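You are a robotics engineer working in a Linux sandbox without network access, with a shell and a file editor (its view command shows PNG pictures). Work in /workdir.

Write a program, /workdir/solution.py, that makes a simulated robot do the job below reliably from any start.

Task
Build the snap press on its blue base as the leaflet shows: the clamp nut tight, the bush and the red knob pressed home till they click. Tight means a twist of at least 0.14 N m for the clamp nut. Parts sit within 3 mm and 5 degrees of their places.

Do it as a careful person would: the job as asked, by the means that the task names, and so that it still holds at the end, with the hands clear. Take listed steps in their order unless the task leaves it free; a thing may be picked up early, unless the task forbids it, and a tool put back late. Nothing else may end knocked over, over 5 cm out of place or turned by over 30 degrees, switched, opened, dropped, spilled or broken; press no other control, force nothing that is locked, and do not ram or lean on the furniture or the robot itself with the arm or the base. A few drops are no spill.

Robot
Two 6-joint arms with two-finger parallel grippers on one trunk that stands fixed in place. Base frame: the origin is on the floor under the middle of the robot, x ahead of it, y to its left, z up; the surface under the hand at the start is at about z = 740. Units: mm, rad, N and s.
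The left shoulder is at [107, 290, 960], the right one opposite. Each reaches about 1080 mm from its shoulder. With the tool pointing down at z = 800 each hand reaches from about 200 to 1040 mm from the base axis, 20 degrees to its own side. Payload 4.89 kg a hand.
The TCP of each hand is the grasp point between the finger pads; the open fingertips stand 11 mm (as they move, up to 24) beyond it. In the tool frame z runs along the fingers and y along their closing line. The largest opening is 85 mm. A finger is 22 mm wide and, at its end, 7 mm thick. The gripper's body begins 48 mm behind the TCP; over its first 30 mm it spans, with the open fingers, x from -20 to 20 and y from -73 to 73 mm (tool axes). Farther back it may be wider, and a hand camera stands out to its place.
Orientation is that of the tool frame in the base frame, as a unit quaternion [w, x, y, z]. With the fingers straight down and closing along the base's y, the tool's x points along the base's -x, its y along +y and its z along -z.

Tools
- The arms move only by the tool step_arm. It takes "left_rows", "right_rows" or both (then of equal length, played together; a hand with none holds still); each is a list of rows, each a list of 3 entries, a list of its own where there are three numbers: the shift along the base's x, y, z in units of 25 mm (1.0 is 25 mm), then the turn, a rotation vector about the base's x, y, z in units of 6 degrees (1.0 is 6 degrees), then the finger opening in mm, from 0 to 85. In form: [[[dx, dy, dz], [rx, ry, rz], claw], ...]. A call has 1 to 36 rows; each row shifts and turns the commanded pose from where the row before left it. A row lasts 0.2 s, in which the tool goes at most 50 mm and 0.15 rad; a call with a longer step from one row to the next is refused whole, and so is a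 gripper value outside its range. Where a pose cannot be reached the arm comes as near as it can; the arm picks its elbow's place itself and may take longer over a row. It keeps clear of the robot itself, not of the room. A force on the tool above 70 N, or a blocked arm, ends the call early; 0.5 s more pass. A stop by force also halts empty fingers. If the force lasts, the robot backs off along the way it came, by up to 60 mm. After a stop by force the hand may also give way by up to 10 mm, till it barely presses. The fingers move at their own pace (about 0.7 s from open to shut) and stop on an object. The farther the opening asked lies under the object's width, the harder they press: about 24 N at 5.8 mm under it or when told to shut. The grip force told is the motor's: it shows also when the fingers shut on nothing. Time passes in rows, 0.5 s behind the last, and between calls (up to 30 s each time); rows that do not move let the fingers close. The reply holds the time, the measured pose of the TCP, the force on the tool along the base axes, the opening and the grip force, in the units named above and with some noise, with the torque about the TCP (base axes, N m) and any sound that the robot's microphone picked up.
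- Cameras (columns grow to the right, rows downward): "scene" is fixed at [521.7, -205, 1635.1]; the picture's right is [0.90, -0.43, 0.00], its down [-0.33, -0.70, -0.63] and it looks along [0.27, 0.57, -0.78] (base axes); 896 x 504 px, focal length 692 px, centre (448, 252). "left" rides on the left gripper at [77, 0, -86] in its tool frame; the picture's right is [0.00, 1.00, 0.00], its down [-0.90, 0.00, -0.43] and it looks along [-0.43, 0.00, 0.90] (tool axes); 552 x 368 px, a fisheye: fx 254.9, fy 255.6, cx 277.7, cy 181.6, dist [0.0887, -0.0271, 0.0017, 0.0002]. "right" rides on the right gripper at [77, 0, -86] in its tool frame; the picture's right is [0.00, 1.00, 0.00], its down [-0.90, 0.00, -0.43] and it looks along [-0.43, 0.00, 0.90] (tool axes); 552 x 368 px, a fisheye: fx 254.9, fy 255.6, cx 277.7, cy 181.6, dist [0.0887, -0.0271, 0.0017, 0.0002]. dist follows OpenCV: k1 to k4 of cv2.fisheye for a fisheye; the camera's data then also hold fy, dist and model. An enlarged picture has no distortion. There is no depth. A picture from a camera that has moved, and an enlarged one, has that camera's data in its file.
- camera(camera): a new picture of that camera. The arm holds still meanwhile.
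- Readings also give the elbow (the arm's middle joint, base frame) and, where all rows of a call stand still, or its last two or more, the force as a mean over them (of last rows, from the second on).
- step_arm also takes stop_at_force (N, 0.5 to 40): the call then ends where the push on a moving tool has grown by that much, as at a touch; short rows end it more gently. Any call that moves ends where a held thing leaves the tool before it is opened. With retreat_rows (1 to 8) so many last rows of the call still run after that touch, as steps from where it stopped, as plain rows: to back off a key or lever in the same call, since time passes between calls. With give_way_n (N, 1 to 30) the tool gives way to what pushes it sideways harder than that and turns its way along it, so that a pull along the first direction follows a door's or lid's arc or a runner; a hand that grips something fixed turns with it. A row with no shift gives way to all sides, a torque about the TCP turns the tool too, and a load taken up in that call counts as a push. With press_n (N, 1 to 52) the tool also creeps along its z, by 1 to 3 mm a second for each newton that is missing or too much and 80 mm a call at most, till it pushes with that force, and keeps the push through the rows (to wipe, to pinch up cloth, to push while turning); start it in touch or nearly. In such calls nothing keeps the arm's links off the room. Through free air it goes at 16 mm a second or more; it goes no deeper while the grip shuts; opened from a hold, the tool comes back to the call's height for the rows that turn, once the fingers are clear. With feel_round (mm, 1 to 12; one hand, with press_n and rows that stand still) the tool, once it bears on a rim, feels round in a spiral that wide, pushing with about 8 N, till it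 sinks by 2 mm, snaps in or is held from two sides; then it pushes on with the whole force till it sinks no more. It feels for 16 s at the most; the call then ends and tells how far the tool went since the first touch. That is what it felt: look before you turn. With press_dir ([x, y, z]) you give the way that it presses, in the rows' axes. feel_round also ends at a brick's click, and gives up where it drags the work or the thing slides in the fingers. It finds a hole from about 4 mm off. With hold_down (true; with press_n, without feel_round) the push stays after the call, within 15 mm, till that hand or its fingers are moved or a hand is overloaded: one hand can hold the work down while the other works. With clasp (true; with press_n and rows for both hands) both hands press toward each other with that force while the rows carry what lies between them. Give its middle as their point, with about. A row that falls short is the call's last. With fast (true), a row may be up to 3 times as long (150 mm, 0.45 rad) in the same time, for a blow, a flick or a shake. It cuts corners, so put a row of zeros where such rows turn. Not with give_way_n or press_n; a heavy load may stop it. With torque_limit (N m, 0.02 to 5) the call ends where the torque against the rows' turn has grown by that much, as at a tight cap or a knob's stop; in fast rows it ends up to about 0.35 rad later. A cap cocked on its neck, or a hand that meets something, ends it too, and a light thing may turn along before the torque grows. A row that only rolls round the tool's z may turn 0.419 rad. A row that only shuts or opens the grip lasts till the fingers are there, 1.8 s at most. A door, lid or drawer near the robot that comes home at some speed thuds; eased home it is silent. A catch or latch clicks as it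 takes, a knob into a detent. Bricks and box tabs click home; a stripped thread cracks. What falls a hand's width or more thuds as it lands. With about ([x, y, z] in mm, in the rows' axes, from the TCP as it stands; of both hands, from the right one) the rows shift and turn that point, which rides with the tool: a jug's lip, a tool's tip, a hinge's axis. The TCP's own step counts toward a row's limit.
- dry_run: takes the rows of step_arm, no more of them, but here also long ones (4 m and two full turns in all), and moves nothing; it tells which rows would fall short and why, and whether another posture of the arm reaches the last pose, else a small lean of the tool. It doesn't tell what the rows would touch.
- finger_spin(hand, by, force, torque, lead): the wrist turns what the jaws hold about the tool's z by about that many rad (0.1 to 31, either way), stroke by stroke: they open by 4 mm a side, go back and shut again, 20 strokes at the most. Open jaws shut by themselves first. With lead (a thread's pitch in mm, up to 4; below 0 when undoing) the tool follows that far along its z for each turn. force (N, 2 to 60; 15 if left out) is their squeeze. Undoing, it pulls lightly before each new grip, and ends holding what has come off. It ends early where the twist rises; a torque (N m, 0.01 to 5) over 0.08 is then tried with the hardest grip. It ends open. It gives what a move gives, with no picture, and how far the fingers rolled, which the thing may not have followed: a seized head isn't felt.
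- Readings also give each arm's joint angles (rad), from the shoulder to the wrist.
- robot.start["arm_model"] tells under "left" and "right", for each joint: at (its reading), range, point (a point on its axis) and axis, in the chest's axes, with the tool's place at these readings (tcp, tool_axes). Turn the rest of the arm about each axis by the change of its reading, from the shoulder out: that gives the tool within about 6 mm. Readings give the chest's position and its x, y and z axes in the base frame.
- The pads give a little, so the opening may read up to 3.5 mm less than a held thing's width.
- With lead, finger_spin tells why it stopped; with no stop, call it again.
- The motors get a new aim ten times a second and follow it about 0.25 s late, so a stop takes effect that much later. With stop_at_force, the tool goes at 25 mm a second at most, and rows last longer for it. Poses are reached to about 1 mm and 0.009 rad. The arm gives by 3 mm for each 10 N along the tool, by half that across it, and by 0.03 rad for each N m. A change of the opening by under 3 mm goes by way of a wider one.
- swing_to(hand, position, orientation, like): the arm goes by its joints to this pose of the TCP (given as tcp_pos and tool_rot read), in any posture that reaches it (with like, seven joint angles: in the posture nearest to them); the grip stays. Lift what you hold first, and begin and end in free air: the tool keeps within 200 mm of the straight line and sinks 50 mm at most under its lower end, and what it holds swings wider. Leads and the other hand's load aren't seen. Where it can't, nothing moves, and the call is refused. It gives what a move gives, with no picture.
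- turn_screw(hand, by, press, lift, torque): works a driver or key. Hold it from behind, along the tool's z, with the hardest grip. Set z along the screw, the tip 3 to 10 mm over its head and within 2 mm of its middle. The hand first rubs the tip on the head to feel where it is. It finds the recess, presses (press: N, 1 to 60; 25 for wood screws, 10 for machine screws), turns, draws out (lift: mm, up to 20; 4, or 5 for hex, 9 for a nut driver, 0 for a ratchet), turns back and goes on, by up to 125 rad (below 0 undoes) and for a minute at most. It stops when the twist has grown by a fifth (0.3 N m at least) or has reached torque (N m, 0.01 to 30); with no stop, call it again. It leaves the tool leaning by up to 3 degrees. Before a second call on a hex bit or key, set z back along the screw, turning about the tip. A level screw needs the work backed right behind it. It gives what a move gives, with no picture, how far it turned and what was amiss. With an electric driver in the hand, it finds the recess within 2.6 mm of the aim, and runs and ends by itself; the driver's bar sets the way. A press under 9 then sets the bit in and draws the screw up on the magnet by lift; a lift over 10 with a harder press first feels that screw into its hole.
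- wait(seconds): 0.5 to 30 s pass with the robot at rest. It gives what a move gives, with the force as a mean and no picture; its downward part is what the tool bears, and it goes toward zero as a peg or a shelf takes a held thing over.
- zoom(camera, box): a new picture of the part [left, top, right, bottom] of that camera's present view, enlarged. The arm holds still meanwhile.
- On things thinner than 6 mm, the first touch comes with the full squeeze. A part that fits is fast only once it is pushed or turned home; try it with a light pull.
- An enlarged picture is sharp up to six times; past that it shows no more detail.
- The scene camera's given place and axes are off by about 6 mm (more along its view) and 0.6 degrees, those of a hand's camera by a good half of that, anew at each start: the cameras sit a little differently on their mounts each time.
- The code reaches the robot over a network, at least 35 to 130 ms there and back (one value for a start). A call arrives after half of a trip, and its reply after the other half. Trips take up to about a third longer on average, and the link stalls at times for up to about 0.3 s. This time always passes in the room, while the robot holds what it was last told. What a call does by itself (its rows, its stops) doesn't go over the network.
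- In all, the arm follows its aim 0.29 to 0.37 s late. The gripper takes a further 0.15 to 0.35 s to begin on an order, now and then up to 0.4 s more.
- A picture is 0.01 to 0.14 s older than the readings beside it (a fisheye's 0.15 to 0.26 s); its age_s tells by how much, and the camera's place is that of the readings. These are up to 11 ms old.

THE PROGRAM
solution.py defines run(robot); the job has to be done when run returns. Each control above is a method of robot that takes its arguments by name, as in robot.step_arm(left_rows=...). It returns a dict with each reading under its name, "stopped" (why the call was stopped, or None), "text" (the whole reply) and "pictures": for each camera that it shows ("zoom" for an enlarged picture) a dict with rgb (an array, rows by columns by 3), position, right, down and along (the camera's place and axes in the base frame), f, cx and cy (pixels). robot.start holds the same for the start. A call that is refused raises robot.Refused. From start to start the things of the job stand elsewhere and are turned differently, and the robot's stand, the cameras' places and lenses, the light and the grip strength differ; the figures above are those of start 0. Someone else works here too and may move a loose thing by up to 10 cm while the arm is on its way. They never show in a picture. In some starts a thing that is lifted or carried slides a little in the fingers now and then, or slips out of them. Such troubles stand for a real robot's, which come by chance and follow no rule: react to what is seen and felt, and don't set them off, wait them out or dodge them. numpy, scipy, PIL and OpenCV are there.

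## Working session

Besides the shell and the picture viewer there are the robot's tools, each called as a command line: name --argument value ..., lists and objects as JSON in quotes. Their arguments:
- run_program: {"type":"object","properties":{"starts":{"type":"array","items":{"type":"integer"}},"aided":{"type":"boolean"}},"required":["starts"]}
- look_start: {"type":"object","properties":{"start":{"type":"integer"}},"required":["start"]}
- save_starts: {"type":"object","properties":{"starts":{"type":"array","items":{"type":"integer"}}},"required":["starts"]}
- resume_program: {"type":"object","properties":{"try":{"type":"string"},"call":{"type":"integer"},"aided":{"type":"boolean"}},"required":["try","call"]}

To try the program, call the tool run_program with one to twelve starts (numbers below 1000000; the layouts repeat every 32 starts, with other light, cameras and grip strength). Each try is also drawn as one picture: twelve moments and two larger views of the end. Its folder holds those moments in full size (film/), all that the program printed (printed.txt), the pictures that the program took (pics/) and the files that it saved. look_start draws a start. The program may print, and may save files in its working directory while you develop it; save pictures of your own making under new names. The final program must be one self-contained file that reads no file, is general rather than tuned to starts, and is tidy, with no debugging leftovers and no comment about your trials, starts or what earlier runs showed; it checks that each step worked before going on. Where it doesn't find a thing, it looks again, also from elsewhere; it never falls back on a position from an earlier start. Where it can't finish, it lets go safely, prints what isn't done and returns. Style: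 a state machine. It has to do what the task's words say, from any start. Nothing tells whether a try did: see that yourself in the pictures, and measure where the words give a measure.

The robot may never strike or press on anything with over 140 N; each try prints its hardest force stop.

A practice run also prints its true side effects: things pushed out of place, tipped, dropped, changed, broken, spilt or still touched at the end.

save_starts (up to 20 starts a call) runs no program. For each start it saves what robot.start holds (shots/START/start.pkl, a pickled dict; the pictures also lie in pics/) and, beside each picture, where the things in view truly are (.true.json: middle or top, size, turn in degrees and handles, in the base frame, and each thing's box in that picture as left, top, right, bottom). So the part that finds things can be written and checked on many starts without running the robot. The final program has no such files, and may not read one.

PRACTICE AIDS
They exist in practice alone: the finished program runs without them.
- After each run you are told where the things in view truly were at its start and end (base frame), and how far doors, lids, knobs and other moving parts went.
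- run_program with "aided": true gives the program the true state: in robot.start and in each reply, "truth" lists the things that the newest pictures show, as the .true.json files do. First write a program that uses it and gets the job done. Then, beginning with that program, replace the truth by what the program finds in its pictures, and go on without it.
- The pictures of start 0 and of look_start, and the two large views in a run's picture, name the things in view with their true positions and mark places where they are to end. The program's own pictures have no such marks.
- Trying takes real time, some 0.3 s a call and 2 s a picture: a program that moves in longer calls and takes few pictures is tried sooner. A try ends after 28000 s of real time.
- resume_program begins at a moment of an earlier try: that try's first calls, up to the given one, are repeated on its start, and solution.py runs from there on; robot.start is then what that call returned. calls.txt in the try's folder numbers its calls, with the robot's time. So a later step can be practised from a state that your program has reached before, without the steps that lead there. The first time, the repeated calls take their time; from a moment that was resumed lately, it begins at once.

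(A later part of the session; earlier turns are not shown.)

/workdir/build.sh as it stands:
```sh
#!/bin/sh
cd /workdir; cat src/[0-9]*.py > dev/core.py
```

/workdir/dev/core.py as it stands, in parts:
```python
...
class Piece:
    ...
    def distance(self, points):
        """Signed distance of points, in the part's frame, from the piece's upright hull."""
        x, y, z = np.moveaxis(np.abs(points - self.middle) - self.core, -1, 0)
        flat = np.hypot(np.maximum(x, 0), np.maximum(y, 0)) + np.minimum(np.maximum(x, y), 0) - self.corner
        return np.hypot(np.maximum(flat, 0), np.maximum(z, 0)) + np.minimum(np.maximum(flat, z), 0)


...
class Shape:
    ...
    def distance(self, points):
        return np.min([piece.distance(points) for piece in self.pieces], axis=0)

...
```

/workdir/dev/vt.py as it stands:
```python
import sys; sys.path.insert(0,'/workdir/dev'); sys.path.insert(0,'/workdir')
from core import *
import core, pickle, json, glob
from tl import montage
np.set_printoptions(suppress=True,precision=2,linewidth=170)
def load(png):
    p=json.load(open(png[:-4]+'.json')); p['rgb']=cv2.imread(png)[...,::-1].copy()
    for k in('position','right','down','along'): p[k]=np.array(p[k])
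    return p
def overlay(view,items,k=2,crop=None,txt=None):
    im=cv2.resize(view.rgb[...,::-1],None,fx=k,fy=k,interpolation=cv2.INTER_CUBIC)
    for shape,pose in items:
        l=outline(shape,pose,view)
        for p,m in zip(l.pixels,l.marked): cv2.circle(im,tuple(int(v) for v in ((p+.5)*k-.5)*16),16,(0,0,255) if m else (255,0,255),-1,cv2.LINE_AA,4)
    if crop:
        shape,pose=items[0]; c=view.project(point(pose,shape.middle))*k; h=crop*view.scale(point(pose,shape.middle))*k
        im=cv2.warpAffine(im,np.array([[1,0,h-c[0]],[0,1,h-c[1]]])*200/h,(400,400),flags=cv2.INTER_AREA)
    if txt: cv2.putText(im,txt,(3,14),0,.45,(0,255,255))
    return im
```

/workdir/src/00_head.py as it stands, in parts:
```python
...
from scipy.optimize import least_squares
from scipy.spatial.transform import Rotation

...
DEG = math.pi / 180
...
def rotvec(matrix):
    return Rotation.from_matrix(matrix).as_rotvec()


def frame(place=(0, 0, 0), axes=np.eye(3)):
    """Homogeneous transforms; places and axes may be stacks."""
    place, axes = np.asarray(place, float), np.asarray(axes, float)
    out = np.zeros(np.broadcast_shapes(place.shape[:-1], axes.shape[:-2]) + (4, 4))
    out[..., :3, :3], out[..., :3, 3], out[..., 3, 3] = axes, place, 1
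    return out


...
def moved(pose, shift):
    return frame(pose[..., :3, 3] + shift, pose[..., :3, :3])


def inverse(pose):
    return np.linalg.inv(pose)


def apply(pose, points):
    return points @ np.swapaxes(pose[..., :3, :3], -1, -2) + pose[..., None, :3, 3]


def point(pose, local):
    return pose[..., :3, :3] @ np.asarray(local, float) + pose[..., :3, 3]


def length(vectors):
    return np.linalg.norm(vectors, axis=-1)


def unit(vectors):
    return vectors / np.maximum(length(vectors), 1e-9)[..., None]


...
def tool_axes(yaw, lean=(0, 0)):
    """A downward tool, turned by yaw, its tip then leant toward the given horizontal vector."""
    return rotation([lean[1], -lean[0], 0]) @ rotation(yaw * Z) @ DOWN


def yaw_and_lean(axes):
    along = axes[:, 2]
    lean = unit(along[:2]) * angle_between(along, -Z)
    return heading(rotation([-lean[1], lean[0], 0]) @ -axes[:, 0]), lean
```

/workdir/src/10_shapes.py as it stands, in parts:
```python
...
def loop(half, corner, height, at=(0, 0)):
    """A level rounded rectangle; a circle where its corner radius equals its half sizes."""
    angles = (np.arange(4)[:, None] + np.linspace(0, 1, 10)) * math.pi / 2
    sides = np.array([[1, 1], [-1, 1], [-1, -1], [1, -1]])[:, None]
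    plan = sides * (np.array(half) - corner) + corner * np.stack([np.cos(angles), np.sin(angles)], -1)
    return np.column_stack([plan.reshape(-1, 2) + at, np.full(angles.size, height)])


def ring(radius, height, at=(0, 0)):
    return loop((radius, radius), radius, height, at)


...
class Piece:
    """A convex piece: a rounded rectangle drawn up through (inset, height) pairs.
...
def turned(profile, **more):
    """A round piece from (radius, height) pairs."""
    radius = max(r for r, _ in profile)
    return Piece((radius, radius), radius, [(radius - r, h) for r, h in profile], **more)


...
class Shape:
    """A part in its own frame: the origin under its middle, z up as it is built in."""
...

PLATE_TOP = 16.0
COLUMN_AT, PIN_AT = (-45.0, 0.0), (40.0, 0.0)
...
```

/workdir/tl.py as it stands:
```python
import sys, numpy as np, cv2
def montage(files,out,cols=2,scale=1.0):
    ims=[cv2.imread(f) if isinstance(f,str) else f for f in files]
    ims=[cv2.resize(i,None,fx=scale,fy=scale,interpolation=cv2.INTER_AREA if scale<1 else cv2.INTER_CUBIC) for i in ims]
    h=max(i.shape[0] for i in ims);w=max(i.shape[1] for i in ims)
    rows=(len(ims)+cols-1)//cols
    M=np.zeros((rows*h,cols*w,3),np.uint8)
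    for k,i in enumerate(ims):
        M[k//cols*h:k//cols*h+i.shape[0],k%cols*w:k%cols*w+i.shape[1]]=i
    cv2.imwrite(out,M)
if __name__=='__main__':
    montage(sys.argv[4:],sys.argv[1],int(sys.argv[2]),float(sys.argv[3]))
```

View /tmp/m.png

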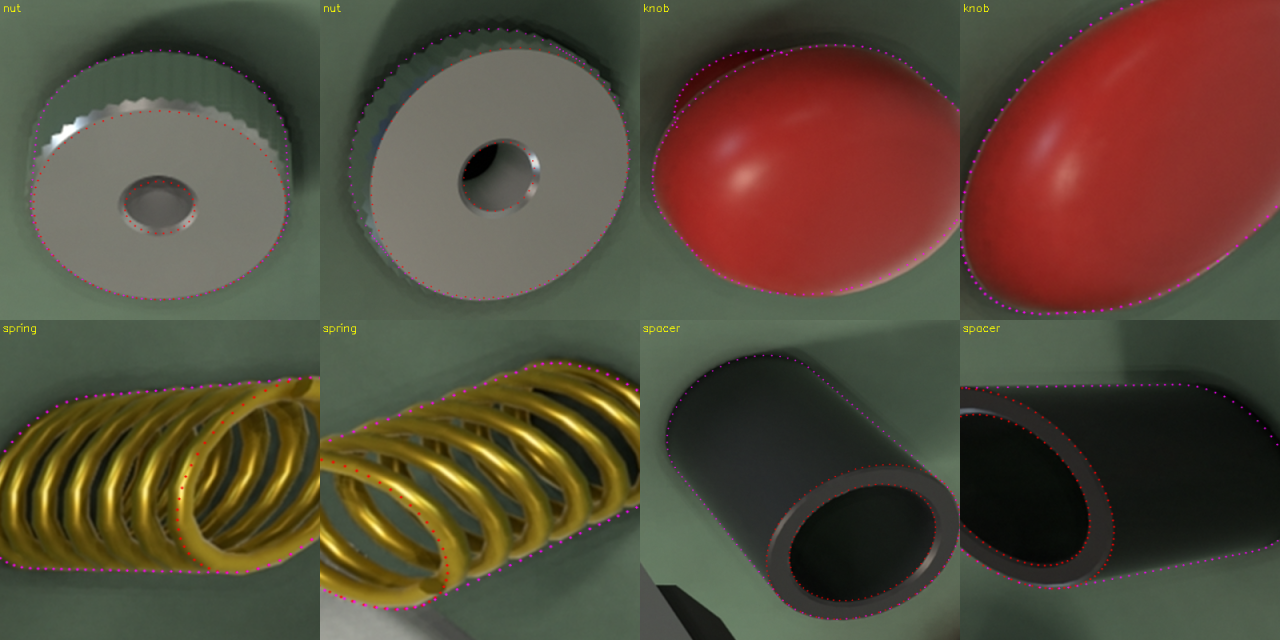

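```bash
cd /workdir && python3 - <<'E'
s=open('src/10_shapes.py').read()
i=s.index('PLATE_TOP = 16.0')
s=s[:i]+'''PLATE_TOP, COLUMN_TOP, STUD_TOP, PIN_TOP = 16.0, 85.5, 101.5, 23.2
COLUMN_AT, PIN_AT = (-45.0, 0.0), (40.0, 0.0)
SQUARE_AT, BORE_AT = (-42.5, 0.0), (42.5, 0.0)
FLANGE_FOOT, COLLAR_FOOT, COLLAR_TOP = 20.8, 77.5, 87.5
RAM_AT = (-25.0, 0.0, 4.0)

SCREWS = [ring(4.1, PLATE_TOP + 0.2, (x, y)) for x in (-68.1, 68.1) for y in (-30.05, 30.05)]
BASE = Shape("base", "blue", is_round=False, pieces=[
    Piece((80, 41.7), 4.5, [(4, 0), (1.2, 1.2), (0, 4), (0, 12), (1.2, 14.8), (4, PLATE_TOP)], top=SCREWS),
    turned([(4, PLATE_TOP), (4, PIN_TOP - 1), (3, PIN_TOP)], at=PIN_AT, top=[ring(3, PIN_TOP, PIN_AT)]),
    Piece((9, 9), 0, [(0, PLATE_TOP), (0, COLUMN_TOP - 1.6), (1.6, COLUMN_TOP)], at=COLUMN_AT,
          top=[loop((9, 9), 0, COLUMN_TOP - 1.6, COLUMN_AT)]),
    turned([(3.9, COLUMN_TOP), (3.9, STUD_TOP - 1), (2.9, STUD_TOP)], at=COLUMN_AT,
           top=[ring(2.9, STUD_TOP, COLUMN_AT)])])
DIE = Shape("lower die", "steel", rests=(0, 90, 180), width=20, band=(2, 14.4), pieces=[
    turned([(10, 0), (10, 14.4), (8.5, 16)], top=[ring(10, 14.4), ring(6.1, 16)],
           bottom=[ring(10, 0), ring(4.6, 0)])])
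SPACER = Shape("column spacer", "black", rests=(0, 90), width=35, band=(22, 45), reversible=True, pieces=[
    turned([(16.5, 0), (17.5, 1), (17.5, 45), (16.5, 46)], top=[ring(17.5, 45), ring(13.2, 44.9)],
           bottom=[ring(17.5, 1), ring(13.2, 1.1)])])
HEAD_EDGES = [((61.3, 19), 19, (0, 0)), ((9.3, 9.3), 0, SQUARE_AT), ((9.1, 9.1), 9.1, BORE_AT)]
HEAD = Shape("press head", "blue", rests=(0, 180), width=38, band=(4, 26), is_round=False, pieces=[
    Piece((61.3, 19), 19, [(0, 0), (0, 26)],
          top=[loop(half, corner, 26, at) for half, corner, at in HEAD_EDGES + [((20, 9.1), 0, (0, 0))]],
          bottom=[loop(half, corner, 0, at) for half, corner, at in HEAD_EDGES])])
NUT = Shape("clamp nut", "steel", rests=(0, 90, 180), width=34, band=(5.5, 15.5), pieces=[
    turned([(10, 0), (10, 5.5)], bottom=[ring(10, 0), ring(4.6, 0)]),
    turned([(16.5, 5.5), (16.5, 15.3), (15.8, 16)], top=[ring(15.8, 16), ring(4.6, 16)],
           bottom=[ring(16.2, 5.5)])])
BUSH = Shape("guide bush", "gold", rests=(0, 74, 180), width=28, band=(FLANGE_FOOT, 28.5), pieces=[
    turned([(7.5, 0), (8.8, 1.4), (8.8, FLANGE_FOOT)], bottom=[ring(7.5, 0), ring(6.3, 0.4)]),
    turned([(14, FLANGE_FOOT), (14, 28.4), (13.4, 29)], top=[ring(13.7, 28.7), ring(6.8, 29)],
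           bottom=[ring(14, FLANGE_FOOT)])])
SPRING = Shape("return spring", "gold", rests=(0, 90), width=22, band=(12, 30), reversible=True, pieces=[
    turned([(9.4, 0), (10.4, 1), (10.4, 29), (9.4, 30)], top=[ring(8.5, 29.2), ring(10.4, 29.2)],
           bottom=[ring(8.5, 0.8), ring(10.4, 0.8)])])
RAM = Shape("press ram", "steel", rests=(85.5,), width=24, band=(COLLAR_FOOT, COLLAR_TOP), pieces=[
    turned([(4.9, 0), (5.9, 1), (5.9, COLLAR_FOOT)]),
    turned([(12, COLLAR_FOOT), (12, COLLAR_TOP - 0.7), (11.3, COLLAR_TOP)],
           top=[ring(11.8, COLLAR_TOP - 0.4)], bottom=[ring(12, COLLAR_FOOT)]),
    turned([(3.9, COLLAR_TOP), (3.9, 101), (3, 102)], top=[ring(3, 102)])])
DOME = [(22 * math.cos(a) ** 0.9, 19.5 + 9.5 * math.sin(a)) for a in np.linspace(0, 1.5, 10)]
KNOB = Shape("palm knob", "red", rests=(0, 47, 90, 180), width=44, band=(12, 20), pieces=[
    turned([(11, 0), (11, 11.5)], bottom=[ring(11, 0), ring(4.5, 0)]),
    turned([(21, 11.5), (22, 12.5), *DOME])])
BLOCK = Shape("ram block", "wood", is_round=False, pieces=[
    Piece((50, 30), 1, [(0, 0), (0, 3.6)]),
    Piece((50, 22), 0, [(0, 3.6), (0, 33.8)], top=[loop((50, 22), 0, 33.8), ring(9.6, 33.8, (25, 0))])])


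'''
open('src/10_shapes.py','w').write(s)
E
python3 - <<'E'
import pickle,numpy as np
log=pickle.load(open('/workdir/runs/013_start33/log.pkl','rb'))
n,r,l=log[1]
p=r['pictures']['zoom']
print({k:v for k,v in p.items() if k!='rgb'})
print({k:v for k,v in log[0][1]['pictures']['left'].items() if k!='rgb'})
print(l)
E
cd dev; python3 - <<'E'
from vt import *
D=pickle.load(open('/tmp/D33.pkl','rb'))
import glob
fs=sorted(glob.glob('/workdir/runs/004_start1/pics/*left.png'))[:3]+sorted(glob.glob('/workdir/runs/003_start0/pics/*left.png'))[1:4]
print(fs)
montage(fs,'/tmp/m.png',3,1)
E
```

```text
{'position': array([395.3, 199.3, 966. ]), 'right': array([4.e-04, 1.e+00, 1.e-03]), 'down': array([ 9.029e-01, -9.000e-04,  4.299e-01]), 'along': array([ 4.299e-01,  7.000e-04, -9.029e-01]), 'f': 2059.2, 'cx': 316.2, 'cy': -447.7, 'age_s': 0.189}
{'position': array([395.3, 199.3, 966. ]), 'right': array([4.e-04, 1.e+00, 1.e-03]), 'down': array([ 9.029e-01, -9.000e-04,  4.299e-01]), 'along': array([ 4.299e-01,  7.000e-04, -9.029e-01]), 'f': 254.9, 'cx': 277.7, 'cy': 181.6, 'fy': 255.6, 'dist': array([ 0.0887, -0.0271,  0.0017,  0.0002]), 'model': 'fisheye', 'age_s': 0.202}
{'stopped': None, 'text': "time_s: 10.2\nleft_tcp_pos: [471.2, 198.9, 880.5]\nleft_tool_rot: [0.0, 0.0, 1.0, 0.0]\nleft_force: [-0.3, 0.7, -0.2]\nleft_mean force: [0.33, -0.27, -0.33]\nleft_moment: [0.0, -0.01, 0.02]\nleft_finger_gap: 85.3\nleft_gripper_force: 0.2\nleft_joint angles: [0.202, 0.126, 0.0, 2.168, 2.293, 1.571, 0.202]\nleft_elbow: [110.0, 406.2, 1382.4]\nright_tcp_pos: [398.0, -329.2, 1121.5]\nright_tool_rot: [0.001, 0.0, 1.0, 0.0]\nright_force: [-0.7, 0.6, 1.4]\nright_mean force: [0.06, 0.21, -0.29]\nright_moment: [0.03, 0.0, 0.04]\nright_finger_gap: 85.2\nright_gripper_force: 0.1\nright_joint angles: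 [-0.131, -0.408, 0.0, 1.944, 1.538, 1.571, -0.131]\nright_elbow: [-106.6, -390.2, 1352.2]\nleft joints allow a turn about the tool's z of: [3.142, -2.793]\nchest position: [0.0, 0.1, 959.9]\nchest axes: [[1.0, 0.0, 0.0], [0.0, 1.0, 0.0], [0.0, 0.0, 1.0]]", 'time_s': 10.2, 'left_tcp_pos': [471.2, 198.9, 880.5], 'left_tool_rot': [0.0, 0.0, 1.0, 0.0], 'left_force': [-0.3, 0.7, -0.2], 'left_mean force': [0.33, -0.27, -0.33], 'left_moment': [0.0, -0.01, 0.02], 'left_finger_gap': 85.3, 'left_gripper_force': 0.2, 'left_joint angles': [0.202, 0.126, 0.0, 2.168, 2.293, 1.571, 0.202], 'left_elbow': [110.0, 406.2, 1382.4], 'right_tcp_pos': [398.0, -329.2, 1121.5], 'right_tool_rot': [0.001, 0.0, 1.0, 0.0], 'right_force': [-0.7, 0.6, 1.4], 'right_mean force': [0.06, 0.21, -0.29], 'right_moment': [0.03, 0.0, 0.04], 'right_finger_gap': 85.2, 'right_gripper_force': 0.1, 'right_joint angles': [-0.131, -0.408, 0.0, 1.944, 1.538, 1.571, -0.131], 'right_elbow': [-106.6, -390.2, 1352.2], "left joints allow a turn about the tool's z of": [3.142, -2.793], 'chest position': [0.0, 0.1, 959.9], 'chest axes': [[1.0, 0.0, 0.0], [0.0, 1.0, 0.0], [0.0, 0.0, 1.0]], 'truth': [{'name': 'lower die', 'centre': [483.0, 404.0, 748.0], 'size': [20.0, 20.0, 16.0], 'yaw': 88.0, 'tilt': 0, 'foot_top_z': [740.0, 756.0]}, {'name': 'column spacer', 'centre': [523.0, 340.0, 763.0], 'size': [35.0, 35.0, 46.0], 'yaw': 39.0, 'tilt': 0, 'foot_top_z': [740.0, 786.0]}, {'name': 'press head', 'centre': [512.0, 211.0, 753.0], 'size': [123.0, 38.0, 26.0], 'yaw': -66.0, 'tilt': 0, 'foot_top_z': [740.0, 766.0]}, {'name': 'return spring', 'centre': [674.0, 544.0, 755.0], 'size': [22.0, 22.0, 30.0], 'yaw': -174.0, 'tilt': 0, 'foot_top_z': [740.0, 770.0]}, {'name': 'press ram', 'centre': [734.0, 492.0, 795.0], 'size': [24.0, 24.0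, 102.0], 'yaw': -102.0, 'tilt': 0, 'foot_top_z': [744.0, 846.0]}, {'name': 'clamp nut', 'centre': [610.0, 194.0, 748.0], 'size': [34.0, 34.0, 16.0], 'yaw': -128.0, 'tilt': 0, 'foot_top_z': [740.0, 756.0]}, {'name': 'guide bush', 'centre': [780.0, 240.0, 754.0], 'size': [28.0, 28.0, 29.0], 'yaw': -132.0, 'tilt': 180, 'foot_top_z': [740.0, 769.0]}, {'name': 'palm knob', 'centre': [589.0, 417.0, 755.0], 'size': [44.0, 44.0, 29.0], 'yaw': -20.0, 'tilt': 0, 'foot_top_z': [740.0, 769.0]}, {'name': 'form neck', 'centre': [622.0, 32.0, 759.0], 'size': [28.0, 28.0, 38.0], 'yaw': -90.0, 'tilt': 0, 'foot_top_z': [740.0, 778.0]}, {'name': 'form slice', 'centre': [568.0, -53.0, 750.0], 'size': [84.0, 54.0, 20.0], 'yaw': -97.0, 'tilt': 0, 'foot_top_z': [740.0, 760.0]}, {'name': 'neck disc', 'centre': [732.0, 32.0, 744.0], 'size': [27.0, 27.0, 8.0], 'yaw': -90.0, 'tilt': 0, 'foot_top_z': [740.0, 748.0]}, {'name': 'form slice', 'centre': [672.0, -53.0, 750.0], 'size': [75.0, 56.0, 20.0], 'yaw': -90.0, 'tilt': 0, 'foot_top_z': [740.0, 760.0]}, {'name': 'form slice', 'centre': [567.0, -173.0, 750.0], 'size': [89.0, 44.0, 20.0], 'yaw': -91.0, 'tilt': 0, 'foot_top_z': [740.0, 760.0]}, {'name': 'column collar', 'centre': [557.0, -268.0, 745.0], 'size': [30.0, 30.0, 10.0], 'yaw': -90.0, 'tilt': 0, 'foot_top_z': [740.0, 750.0]}, {'name': 'ram block', 'centre': [758.0, 487.0, 757.0], 'size': [100.0, 60.0, 34.0], 'yaw': -12.0, 'tilt': 0, 'foot_top_z': [740.0, 774.0]}, {'name': 'form slice', 'centre': [786.0, -53.0, 750.0], 'size': [68.0, 44.0, 20.0], 'yaw': -83.0, 'tilt': 0, 'foot_top_z': [740.0, 760.0]}], 'pictures': {}}
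['/workdir/runs/004_start1/pics/000_left.png', '/workdir/runs/004_start1/pics/014_left.png', '/workdir/runs/004_start1/pics/017_left.png', '/workdir/runs/003_start0/pics/002_left.png', '/workdir/runs/003_start0/pics/007_left.png', '/workdir/runs/003_start0/pics/011_left.png']
```

View /tmp/m.png

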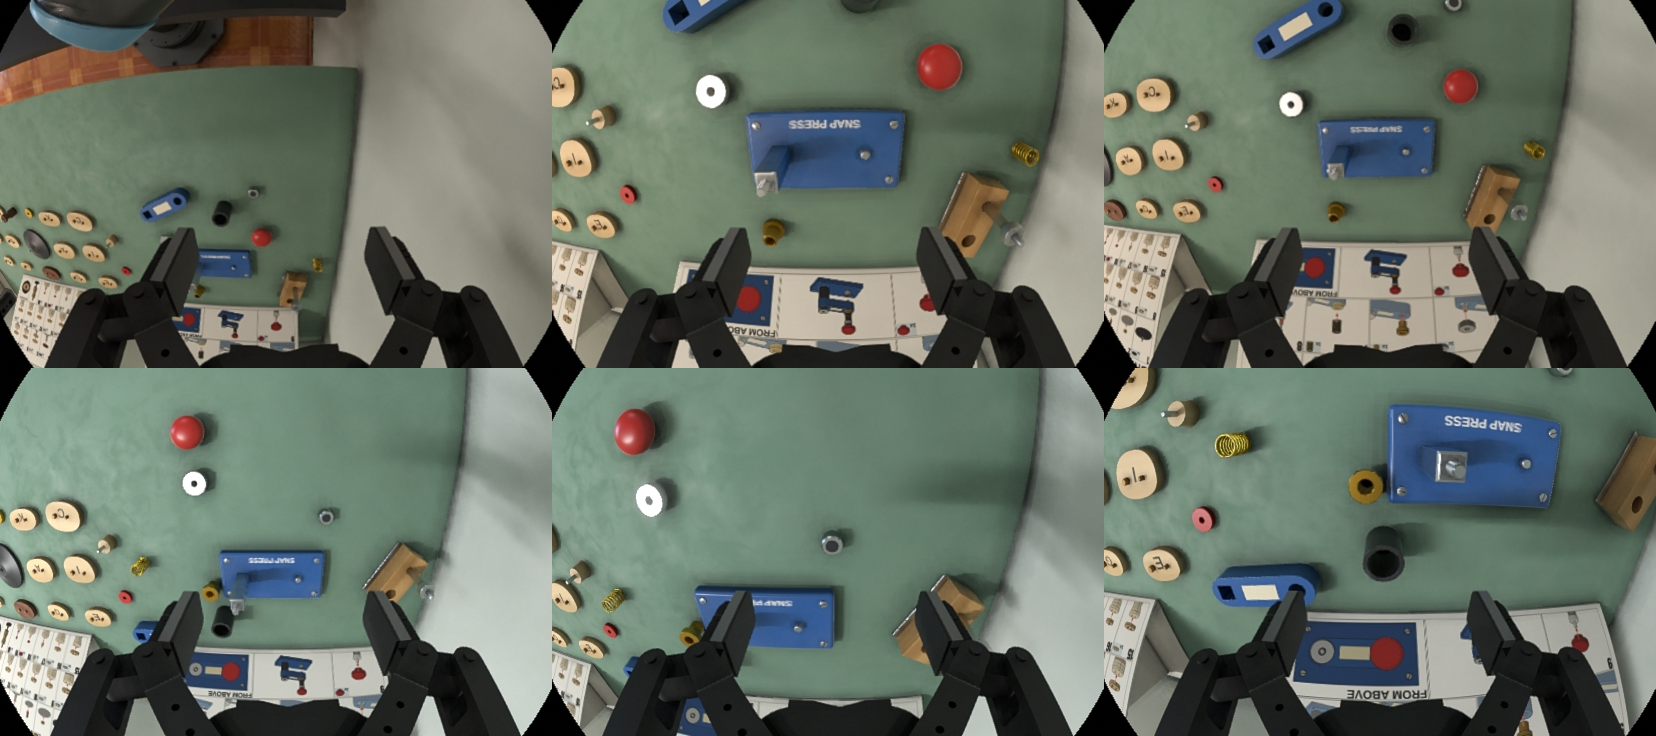

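```bash
cd /workdir && cat > src/30_room.py <<'E'
# --------------------------------------------------------------------------- the arm's body and the room

AXIS_AT, SHOULDER_HEIGHT = np.array([60.0, 420.0]), 960.0
UPPER_ARM, FOREARM, SIDE_STEP, WRIST_LINK, TOOL_LENGTH = 425.0, 392.0, 134.0, 100.0, 242.0
ROLL_LIMIT = 2.9
CAMERA_AT = np.array([77.0, 0.0, -86.0])
WIDE = 85.0
ARM_RADII = np.array([42, 44, 56, 56, 50, 62, 52, 52, 75.0])
WALL_MARGIN, LOOSE_MARGIN, FIXED_MARGIN = 14.0, 2.5, 0.5
CLUTTER_RADIUS, CLUTTER_HEIGHT = 7.0, 40.0


def fingertip(opening):
    """How far the fingertips stand beyond the TCP."""
    return 24 - 57.15 + math.sqrt(57.15 ** 2 - (opening / 2 - 5.5) ** 2)


def hand_balls(opening):
    """The gripper as balls (x, y, z, radius) in the tool frame: those of the fingers, and the rest."""
    side, tip, share = opening / 2, fingertip(opening), (opening - 20) / 65
    inner, outer = np.array([side + 8, tip - 44]), np.array([side + 27, tip - 50])
    knuckle, root = np.array([59 + 4 * share, -72 - 20 * share]), np.array([13, -77])
    finger = [(x, side + 3.5, tip - back, 3.5) for x in (-7.5, 0, 7.5) for back in (3.5, 10, 16, 22, 28, 34)]
    finger += [(x, side + y, tip - 1, 1) for x in (-9.5, 9.5) for y in (1, 6)]
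    finger += [(x, side + 9, tip - back, 4.5) for x in (-3, 3) for back in (11, 19, 27, 35)]
    links = [(x, *at, 8) for x in (-12, 0, 12) for at in np.linspace(inner, root, 4)]
    links += [(x, *at, 9) for x in (-6, 6) for at in np.linspace(inner, outer, 3)[1:]]
    links += [(x, *at, 9) for x in (-6, 6) for at in np.linspace(outer, knuckle, 4)[1:]]
    links += [(0, 14, -69, 21), (0, 28, -84, 21), (0, 48, -88, 15), (-42, 8, -98, 21)]
    body = [(0, 0, -112, 41), (82, 0, -100, 24), (55, 0, -118, 17), (-42, 0, -118, 22)]
    mirror = np.array([1, -1, 1, 1])
    return np.vstack([finger, finger * mirror]), np.vstack([links, links * mirror, body])


def arm_posture(tools):
    """For tool poses: the centres of the arm's balls, the last joint's angle, and what is in reach."""
    along = tools[..., :3, 2]
    wrist = tools[..., :3, 3] - TOOL_LENGTH * along
    plan = wrist[..., :2] - AXIS_AT
    turn = np.arctan2(plan[..., 1], plan[..., 0]) + np.arcsin(np.minimum(SIDE_STEP / length(plan), 1))
    ahead = np.stack([np.cos(turn), np.sin(turn), 0 * turn], -1)
    across = np.cross(Z, ahead)
    link = unit(np.cross(along, across))
    bend = wrist - WRIST_LINK * link
    end = bend + SIDE_STEP * across
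    shoulder = np.array([*AXIS_AT, SHOULDER_HEIGHT])
    span = length(end - shoulder)
    lift = np.arccos(np.clip((span ** 2 + UPPER_ARM ** 2 - FOREARM ** 2) / (2 * span * UPPER_ARM), -1, 1))
    line = unit(end - shoulder)
    elbow = shoulder + UPPER_ARM * (np.cos(lift)[..., None] * line + np.sin(lift)[..., None] * np.cross(line, across))
    roll = np.arctan2(np.sum(np.cross(link, tools[..., :3, 0]) * along, -1), -np.sum(link * tools[..., :3, 0], -1))
    reachable = ((span < UPPER_ARM + FOREARM - 14) & (span > 200) & (np.sum((end - shoulder) * ahead, -1) > 110)
                 & (np.abs(roll) < ROLL_LIMIT) & (np.abs(np.sum(along * across, -1)) < 0.9))
    balls = [wrist + 95 * along, wrist + 50 * along, wrist, bend, (bend + end) / 2, end,
             (2 * end + elbow) / 3, (end + 2 * elbow) / 3, elbow]
    return np.stack(balls, -2), roll, reachable


class Room:
    """What is known of the table, its bounds and the things on it."""

    def __init__(self):
        self.table = 740.0
        self.front = self.right = -math.inf
        self.walls = []     # (point, normal toward the free side)
        self.things = {}    # shape: pose
        self.fixed = {BASE}
        self.clutter = np.zeros((0, 2))

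    def wall_distance(self, points):
        return np.min([(points - at) @ normal for at, normal in self.walls] + [np.full(points.shape[:-1], 1e3)], 0)

    def on_table(self, points, margin):
        return ((self.wall_distance(points) > margin) & (points[..., 0] > self.front + margin)
                & (points[..., 1] > self.right))

    def gaps(self, centres, radii, things):
        """For each set of balls, its least gap to the given things, less their margins."""
        gaps = np.full(centres.shape[:-1], 60.0)
        radii = np.broadcast_to(radii, gaps.shape)
        for shape, pose in things.items():
            near = length(centres - point(pose, shape.middle)) - radii < shape.reach + 30
            found = shape.distance(apply(inverse(pose), centres[near])) - radii[near]
            gaps[near] = np.minimum(gaps[near], found - (FIXED_MARGIN if shape in self.fixed else LOOSE_MARGIN))
        return gaps.min(-1)

    def clutter_gaps(self, centres, radii):
        gaps = np.full(centres.shape[:-1], 60.0)
        radii = np.broadcast_to(radii, gaps.shape)
        over = centres[..., 2] - self.table - CLUTTER_HEIGHT
        low = over - radii < 20
        if len(self.clutter) and low.any():
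            aside = cKDTree(self.clutter).query(centres[low][:, :2])[0] - CLUTTER_RADIUS
            gaps[low] = np.hypot(np.maximum(aside, 0), np.maximum(over[low], 0)) - radii[low]
        return gaps.min(-1)

    def without(self, shape):
        return {other: pose for other, pose in self.things.items() if other is not shape}

    def allows(self, tools, balls):
        """Which tool poses are in reach with the arm and the hand clear of the table and the walls."""
        arm, _, allowed = arm_posture(tools)
        for centres, radii, floor in ((arm, ARM_RADII, 15), (apply(tools, balls[:, :3]), balls[:, 3], 1.2)):
            allowed &= (self.wall_distance(centres) - radii).min(-1) > WALL_MARGIN
            allowed &= (centres[..., 2] - radii).min(-1) > self.table + floor
        return allowed

    def tool_gaps(self, tools, balls, things):
        """The gaps of the hand and the arm to things and to clutter."""
        centres = np.concatenate([apply(tools, balls[:, :3]), arm_posture(tools)[0]], -2)
        radii = np.concatenate([balls[:, 3], ARM_RADII + 8])
        return self.gaps(centres, radii, things), self.clutter_gaps(centres, radii)

    def floors(self):
        """Heights on which a loose part may lie, each with the thing that makes it, if any."""
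        floors = [(self.table, None), (self.table + PLATE_TOP, BASE)]
        floors += [(self.things[shape][2, 3] + shape.height, shape) for shape in (HEAD, BLOCK) if shape in self.things]
        return [(height, shape) for height, shape in floors if shape is None or shape in self.things]

    def free_spots(self, shape):
        """Places on the table where a part can be set down and gripped again, the best first."""
        steps = np.arange(-240, 241, 20.0)
        spots = self.things[BASE][:3, 3] + np.stack(np.meshgrid(steps, steps, [15.0]), -1).reshape(-1, 3)
        upright = frame(spots, tool_axes(0))
        spots = spots[self.on_table(spots, 90) & self.allows(moved(upright, 25 * Y), hand_balls(WIDE)[1])]
        radius = np.array([shape.reach + 20])
        room = np.minimum(self.gaps(spots[:, None], radius, self.without(shape)),
                          self.clutter_gaps(spots[:, None], radius))
        worth = np.minimum(room, 28) - 0.04 * length(spots - self.things[shape][:3, 3])
        return [spots[k, :2] for k in np.argsort(-worth) if room[k] > -8]


E
cat > src/40_arm.py <<'E'
# --------------------------------------------------------------------------- moving

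ROW_SHIFT, ROW_TURN = 28.0, 0.12
TOUCH = 3.0


class Setback(Exception):
    """A move or a check did not go as planned."""


def glide(poses, roll_turns=0):
    """Even rows through tool poses; lean and yaw are blended apart, so that the yaw can go the long way."""
    marks = np.array([[*pose[:3, 3], yaw, *lean] for pose in poses for yaw, lean in [yaw_and_lean(pose[:3, :3])]])
    marks[:, 3] = np.unwrap(marks[:, 3])
    marks[len(marks) // 2:, 3] += math.tau * roll_turns
    rows = []
    for start, end in zip(marks, marks[1:]):
        change = end - start
        count = math.ceil(max(length(change[:3]) / ROW_SHIFT, (abs(change[3]) + length(change[4:])) / ROW_TURN, 1e-3))
        rows += [frame(mark[:3], tool_axes(mark[3], mark[4:])) for mark in np.linspace(start, end, count + 1)[1:]]
    return np.array(rows)


class Arm:
    """The left arm. Rows are relative to the commanded pose, so that pose is tracked here."""

    def __init__(self, robot, room):
        self.robot, self.room = robot, room
        self.reply = robot.start
        self.command = self.pose
        self.opening = WIDE
        self.held = None
        self.in_hand = None  # the held part's pose in the tool frame
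        self.clicks = 0

    @property
    def pose(self):
        w, *vector = self.reply["left_tool_rot"]
        return frame(self.reply["left_tcp_pos"], Rotation.from_quat([*vector, w]).as_matrix())

    @property
    def gap(self):
        return self.reply["left_finger_gap"]

    @property
    def part(self):
        return self.pose @ self.in_hand

    def holds(self, shape):
        return shape.width - 4 < self.gap < shape.width + 2

    def note(self, reply):
        self.reply = reply
        heard = [line for line in reply["text"].split("\n") if line.startswith("heard")]
        self.clicks += any(word in line for line in heard for word in ("snap", "click"))

    def play(self, poses, still=0, **options):
        """Runs one row for each pose; tells whether a touch ended them."""
        poses = [*poses, *[poses[-1]] * still]
        for first in range(0, len(poses), 36):
            start, batch = self.command, poses[first:first + 36]
            rows = [[list((b[:3, 3] - a[:3, 3]) / 25), list(rotvec(b[:3, :3] @ a[:3, :3].T) / (6 * DEG)), self.opening]
                    for a, b in zip([start, *batch], batch)]
            self.note(self.robot.step_arm(left_rows=rows, **options))
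            stopped = self.reply["stopped"] or ""
            touched = "stop_at_force" in options and "as was asked" in stopped
            if touched:
                way = unit(batch[-1][:3, 3] - start[:3, 3])
                self.command = moved(start, way * ((self.pose[:3, 3] - start[:3, 3]) @ way))
            elif stopped or "press_n" in options or "out of reach" in self.reply["text"]:
                self.command = self.pose
            else:
                self.command = batch[-1]
            if self.held and not self.holds(self.held):
                raise Setback(f"the {self.held.name} left the fingers")
            if touched:
                return True
            if stopped and "press_n" not in options:
                raise Setback(stopped)
        return False

    def go(self, pose, still=0):
        self.play(glide([self.command, pose]), still)

    def rise(self, by):
        """Goes straight up, as far of the way as the arm reaches."""
        tries = moved(self.command, np.linspace(by, 0, 6)[:, None] * Z)
        self.go(tries[np.argmax(arm_posture(tries)[2])])

    def settle(self, pose):
        """Goes to a pose and takes out what the joints' friction leaves of the error."""
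        self.go(pose, still=1)
        for _ in range(5):
            error = pose[:3, 3] - self.pose[:3, 3]
            if length(error) < 0.4:
                break
            self.go(moved(self.command, 0.7 * error))

    def probe(self, shift, force=TOUCH, pace=5.0):
        """Moves along a straight line till something pushes back; tells whether it did."""
        shares = np.linspace(0, 1, math.ceil(length(shift) / pace) + 1)[1:]
        return self.play(moved(self.command, shares[:, None] * shift), stop_at_force=force)

    def lower_to(self, height, force=TOUCH, pace=5.0):
        return self.probe(min(height - self.pose[2, 3], -0.1) * Z, force, pace)

    def feel_down(self, force, width):
        self.play([self.command], still=1, press_n=force, feel_round=width, press_dir=[0, 0, -1])

    def set_fingers(self, opening):
        self.opening = opening
        self.play([self.command])

    def let_go(self, opening):
        self.held = None
        self.set_fingers(opening)

    def load(self):
        """Points that fill the held part, in the tool frame."""
        low, high = self.held.points.min(0), self.held.points.max(0)
        grid = np.stack(np.meshgrid(*[np.linspace(a, b, int((b - a) / 8) + 2) for a, b in zip(low, high)]), -1)
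        grid = grid.reshape(-1, 3)
        return apply(self.in_hand, grid[self.held.distance(grid) < 3])

    def route(self, goal):
        """The lowest arched way to a pose that keeps clear of the room, or None."""
        room, start = self.room, self.command
        hand = np.vstack(hand_balls(self.held.width if self.held else self.opening))
        balls = np.vstack([hand, np.pad(self.load(), ((0, 0), (0, 1)))]) if self.held else hand
        things = room.without(self.held)
        ends = np.minimum(*room.tool_gaps(np.array([start, goal]), balls, things))
        low, high = sorted((start[2, 3], goal[2, 3]))
        heights = [high + lift for lift in (0, 25, 55, 90, 140, 200)]
        arches = [(start[2, 3], goal[2, 3], 0), ((low + high) / 2, high, 0), *[(h, h, 0) for h in heights]]
        arches += [(h, h, back) for back in (50, 120) for h in heights[1::2]]
        for first, second, back in arches:
            tops = [moved(end, max(h - end[2, 3], 0) * Z - back * unit(X + Y))
                    for end, h in ((start, first), (goal, second))]
            for turns in (0, 1, -1):
                rows = glide([start, *tops, goal], turns)
                if np.abs(np.diff(arm_posture(np.array([start, *rows]))[1])).max() > 1:
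                    continue
                tried = np.concatenate([rows, frame((rows[1:, :3, 3] + rows[:-1, :3, 3]) / 2, rows[1:, :3, :3])])
                away = np.array([length(tried[:, :3, 3] - end[:3, 3]) for end in (start, goal)])
                needed = np.minimum((ends[:, None] - 1 + 0.15 * away).min(0), 14)
                allowed = room.allows(tried, hand) | (away[0] < 30)
                if allowed.all() and (np.minimum(*room.tool_gaps(tried, balls, things)) >= needed).all():
                    return rows
        return None

    def travel(self, goal, still=0):
        rows = self.route(goal)
        if rows is None:
            raise Setback("there is no clear way for the arm")
        self.play(rows, still)


E
python3 - <<'E'
s=open('/workdir/src/00_head.py').read()
s=s.replace("from scipy.spatial.transform","from scipy.spatial import cKDTree\nfrom scipy.spatial.transform")
open('/workdir/src/00_head.py','w').write(s)
E
./build.sh; cd dev; python3 - <<'E'
from vt import *
log=pickle.load(open('/workdir/runs/012_start33/log.pkl','rb'))
for t,r,l in log[::2]:
    w,*v=l['left_tool_rot']; T=frame(l['left_tcp_pos'],Rotation.from_quat([*v,w]).as_matrix())
    b,roll,ok=arm_posture(T); print(b[-1]-l['left_elbow'],round(float(roll),2),l['left_joint angles'][6],ok, np.abs(tool_axes(*yaw_and_lean(T[:3,:3]))-T[:3,:3]).max())
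E
grep -h "stopped\|FORCE" /workdir/runs/01[01]*/printed.txt | cut -c100-420 | head -12; grep -h -i "heard" /workdir/runs/*/printed.txt | cut -c1-400 | head -5
```

```text
[1.03 6.7  1.51] -2.66 -2.656 True 1.0151298204807979e-13
[ 1.1   7.45 -1.94] -1.62 -1.621 True 3.6524602786691673e-14
[-0.84  6.2   1.95] -0.57 -0.567 True 9.132451739279901e-15
[ 0.28  6.75 -1.48] 0.49 0.492 True 4.298059304297386e-14
[ 3.36  6.38 -1.1 ] 1.55 1.546 True 5.695097171631858e-15
[1.73 6.5  1.03] 2.59 2.592 True 1.174668001757695e-14
[ 1.51  5.22 -3.76] 2.92 2.918 False 3.3306690738754696e-16
[2.43 6.97 2.37] 0.3 0.304 True 3.3306690738754696e-16
[1.47 7.71 0.21] -0.04 -0.042 True 8.673617379884035e-19
[ 2.6   7.26 -1.44] -0.03 -0.033 True 7.736259549639968e-14
ap 0.0 22.9 ['the left wrist leant on something, up to 75 N', 'hardest press of base, trunk or arm so far: 75 N', 'stops so far: 1', 'stopped in row 11 (left hand): the arm was blocked (hand on something outside); cmd is now the measured one']
0.03, 0.01] gap 26.9 36.1 ['heard: snap', "stopped in row 15 (left hand): FORCE; cmd now lies on the row's line, as far along as t"]
, -0.02] gap 27.3 35.5 ['the left tool went since the first touch: [-0.6, -0.2, -0.1]', 'stopped in row 2 (left hand): it sank and bears again, or is held from two sides; cmd is now the measured one']
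, 0.05] gap 34.4 0.2 ["stopped in row 2 (left hand): FORCE; cmd now lies on the row's line, as far along as th"]
0.02, -0.01] gap 23.8 35.9 ["stopped in row 13 (left hand): FORCE; cmd now lies on the row's line, as far along as t"]
touch top=836.5 t 382.8 p [678.1, 347.6, 853.0] rv [-0.5 -0.1  0. ] F [-0.6, -0.9, -0.6] M [-0.09, 0.03, 0.01] gap 26.9 36.1 ['heard: snap', "stopped in row 15 (left hand): FORCE; cmd now lies on the row's line, as far along as t"]
```

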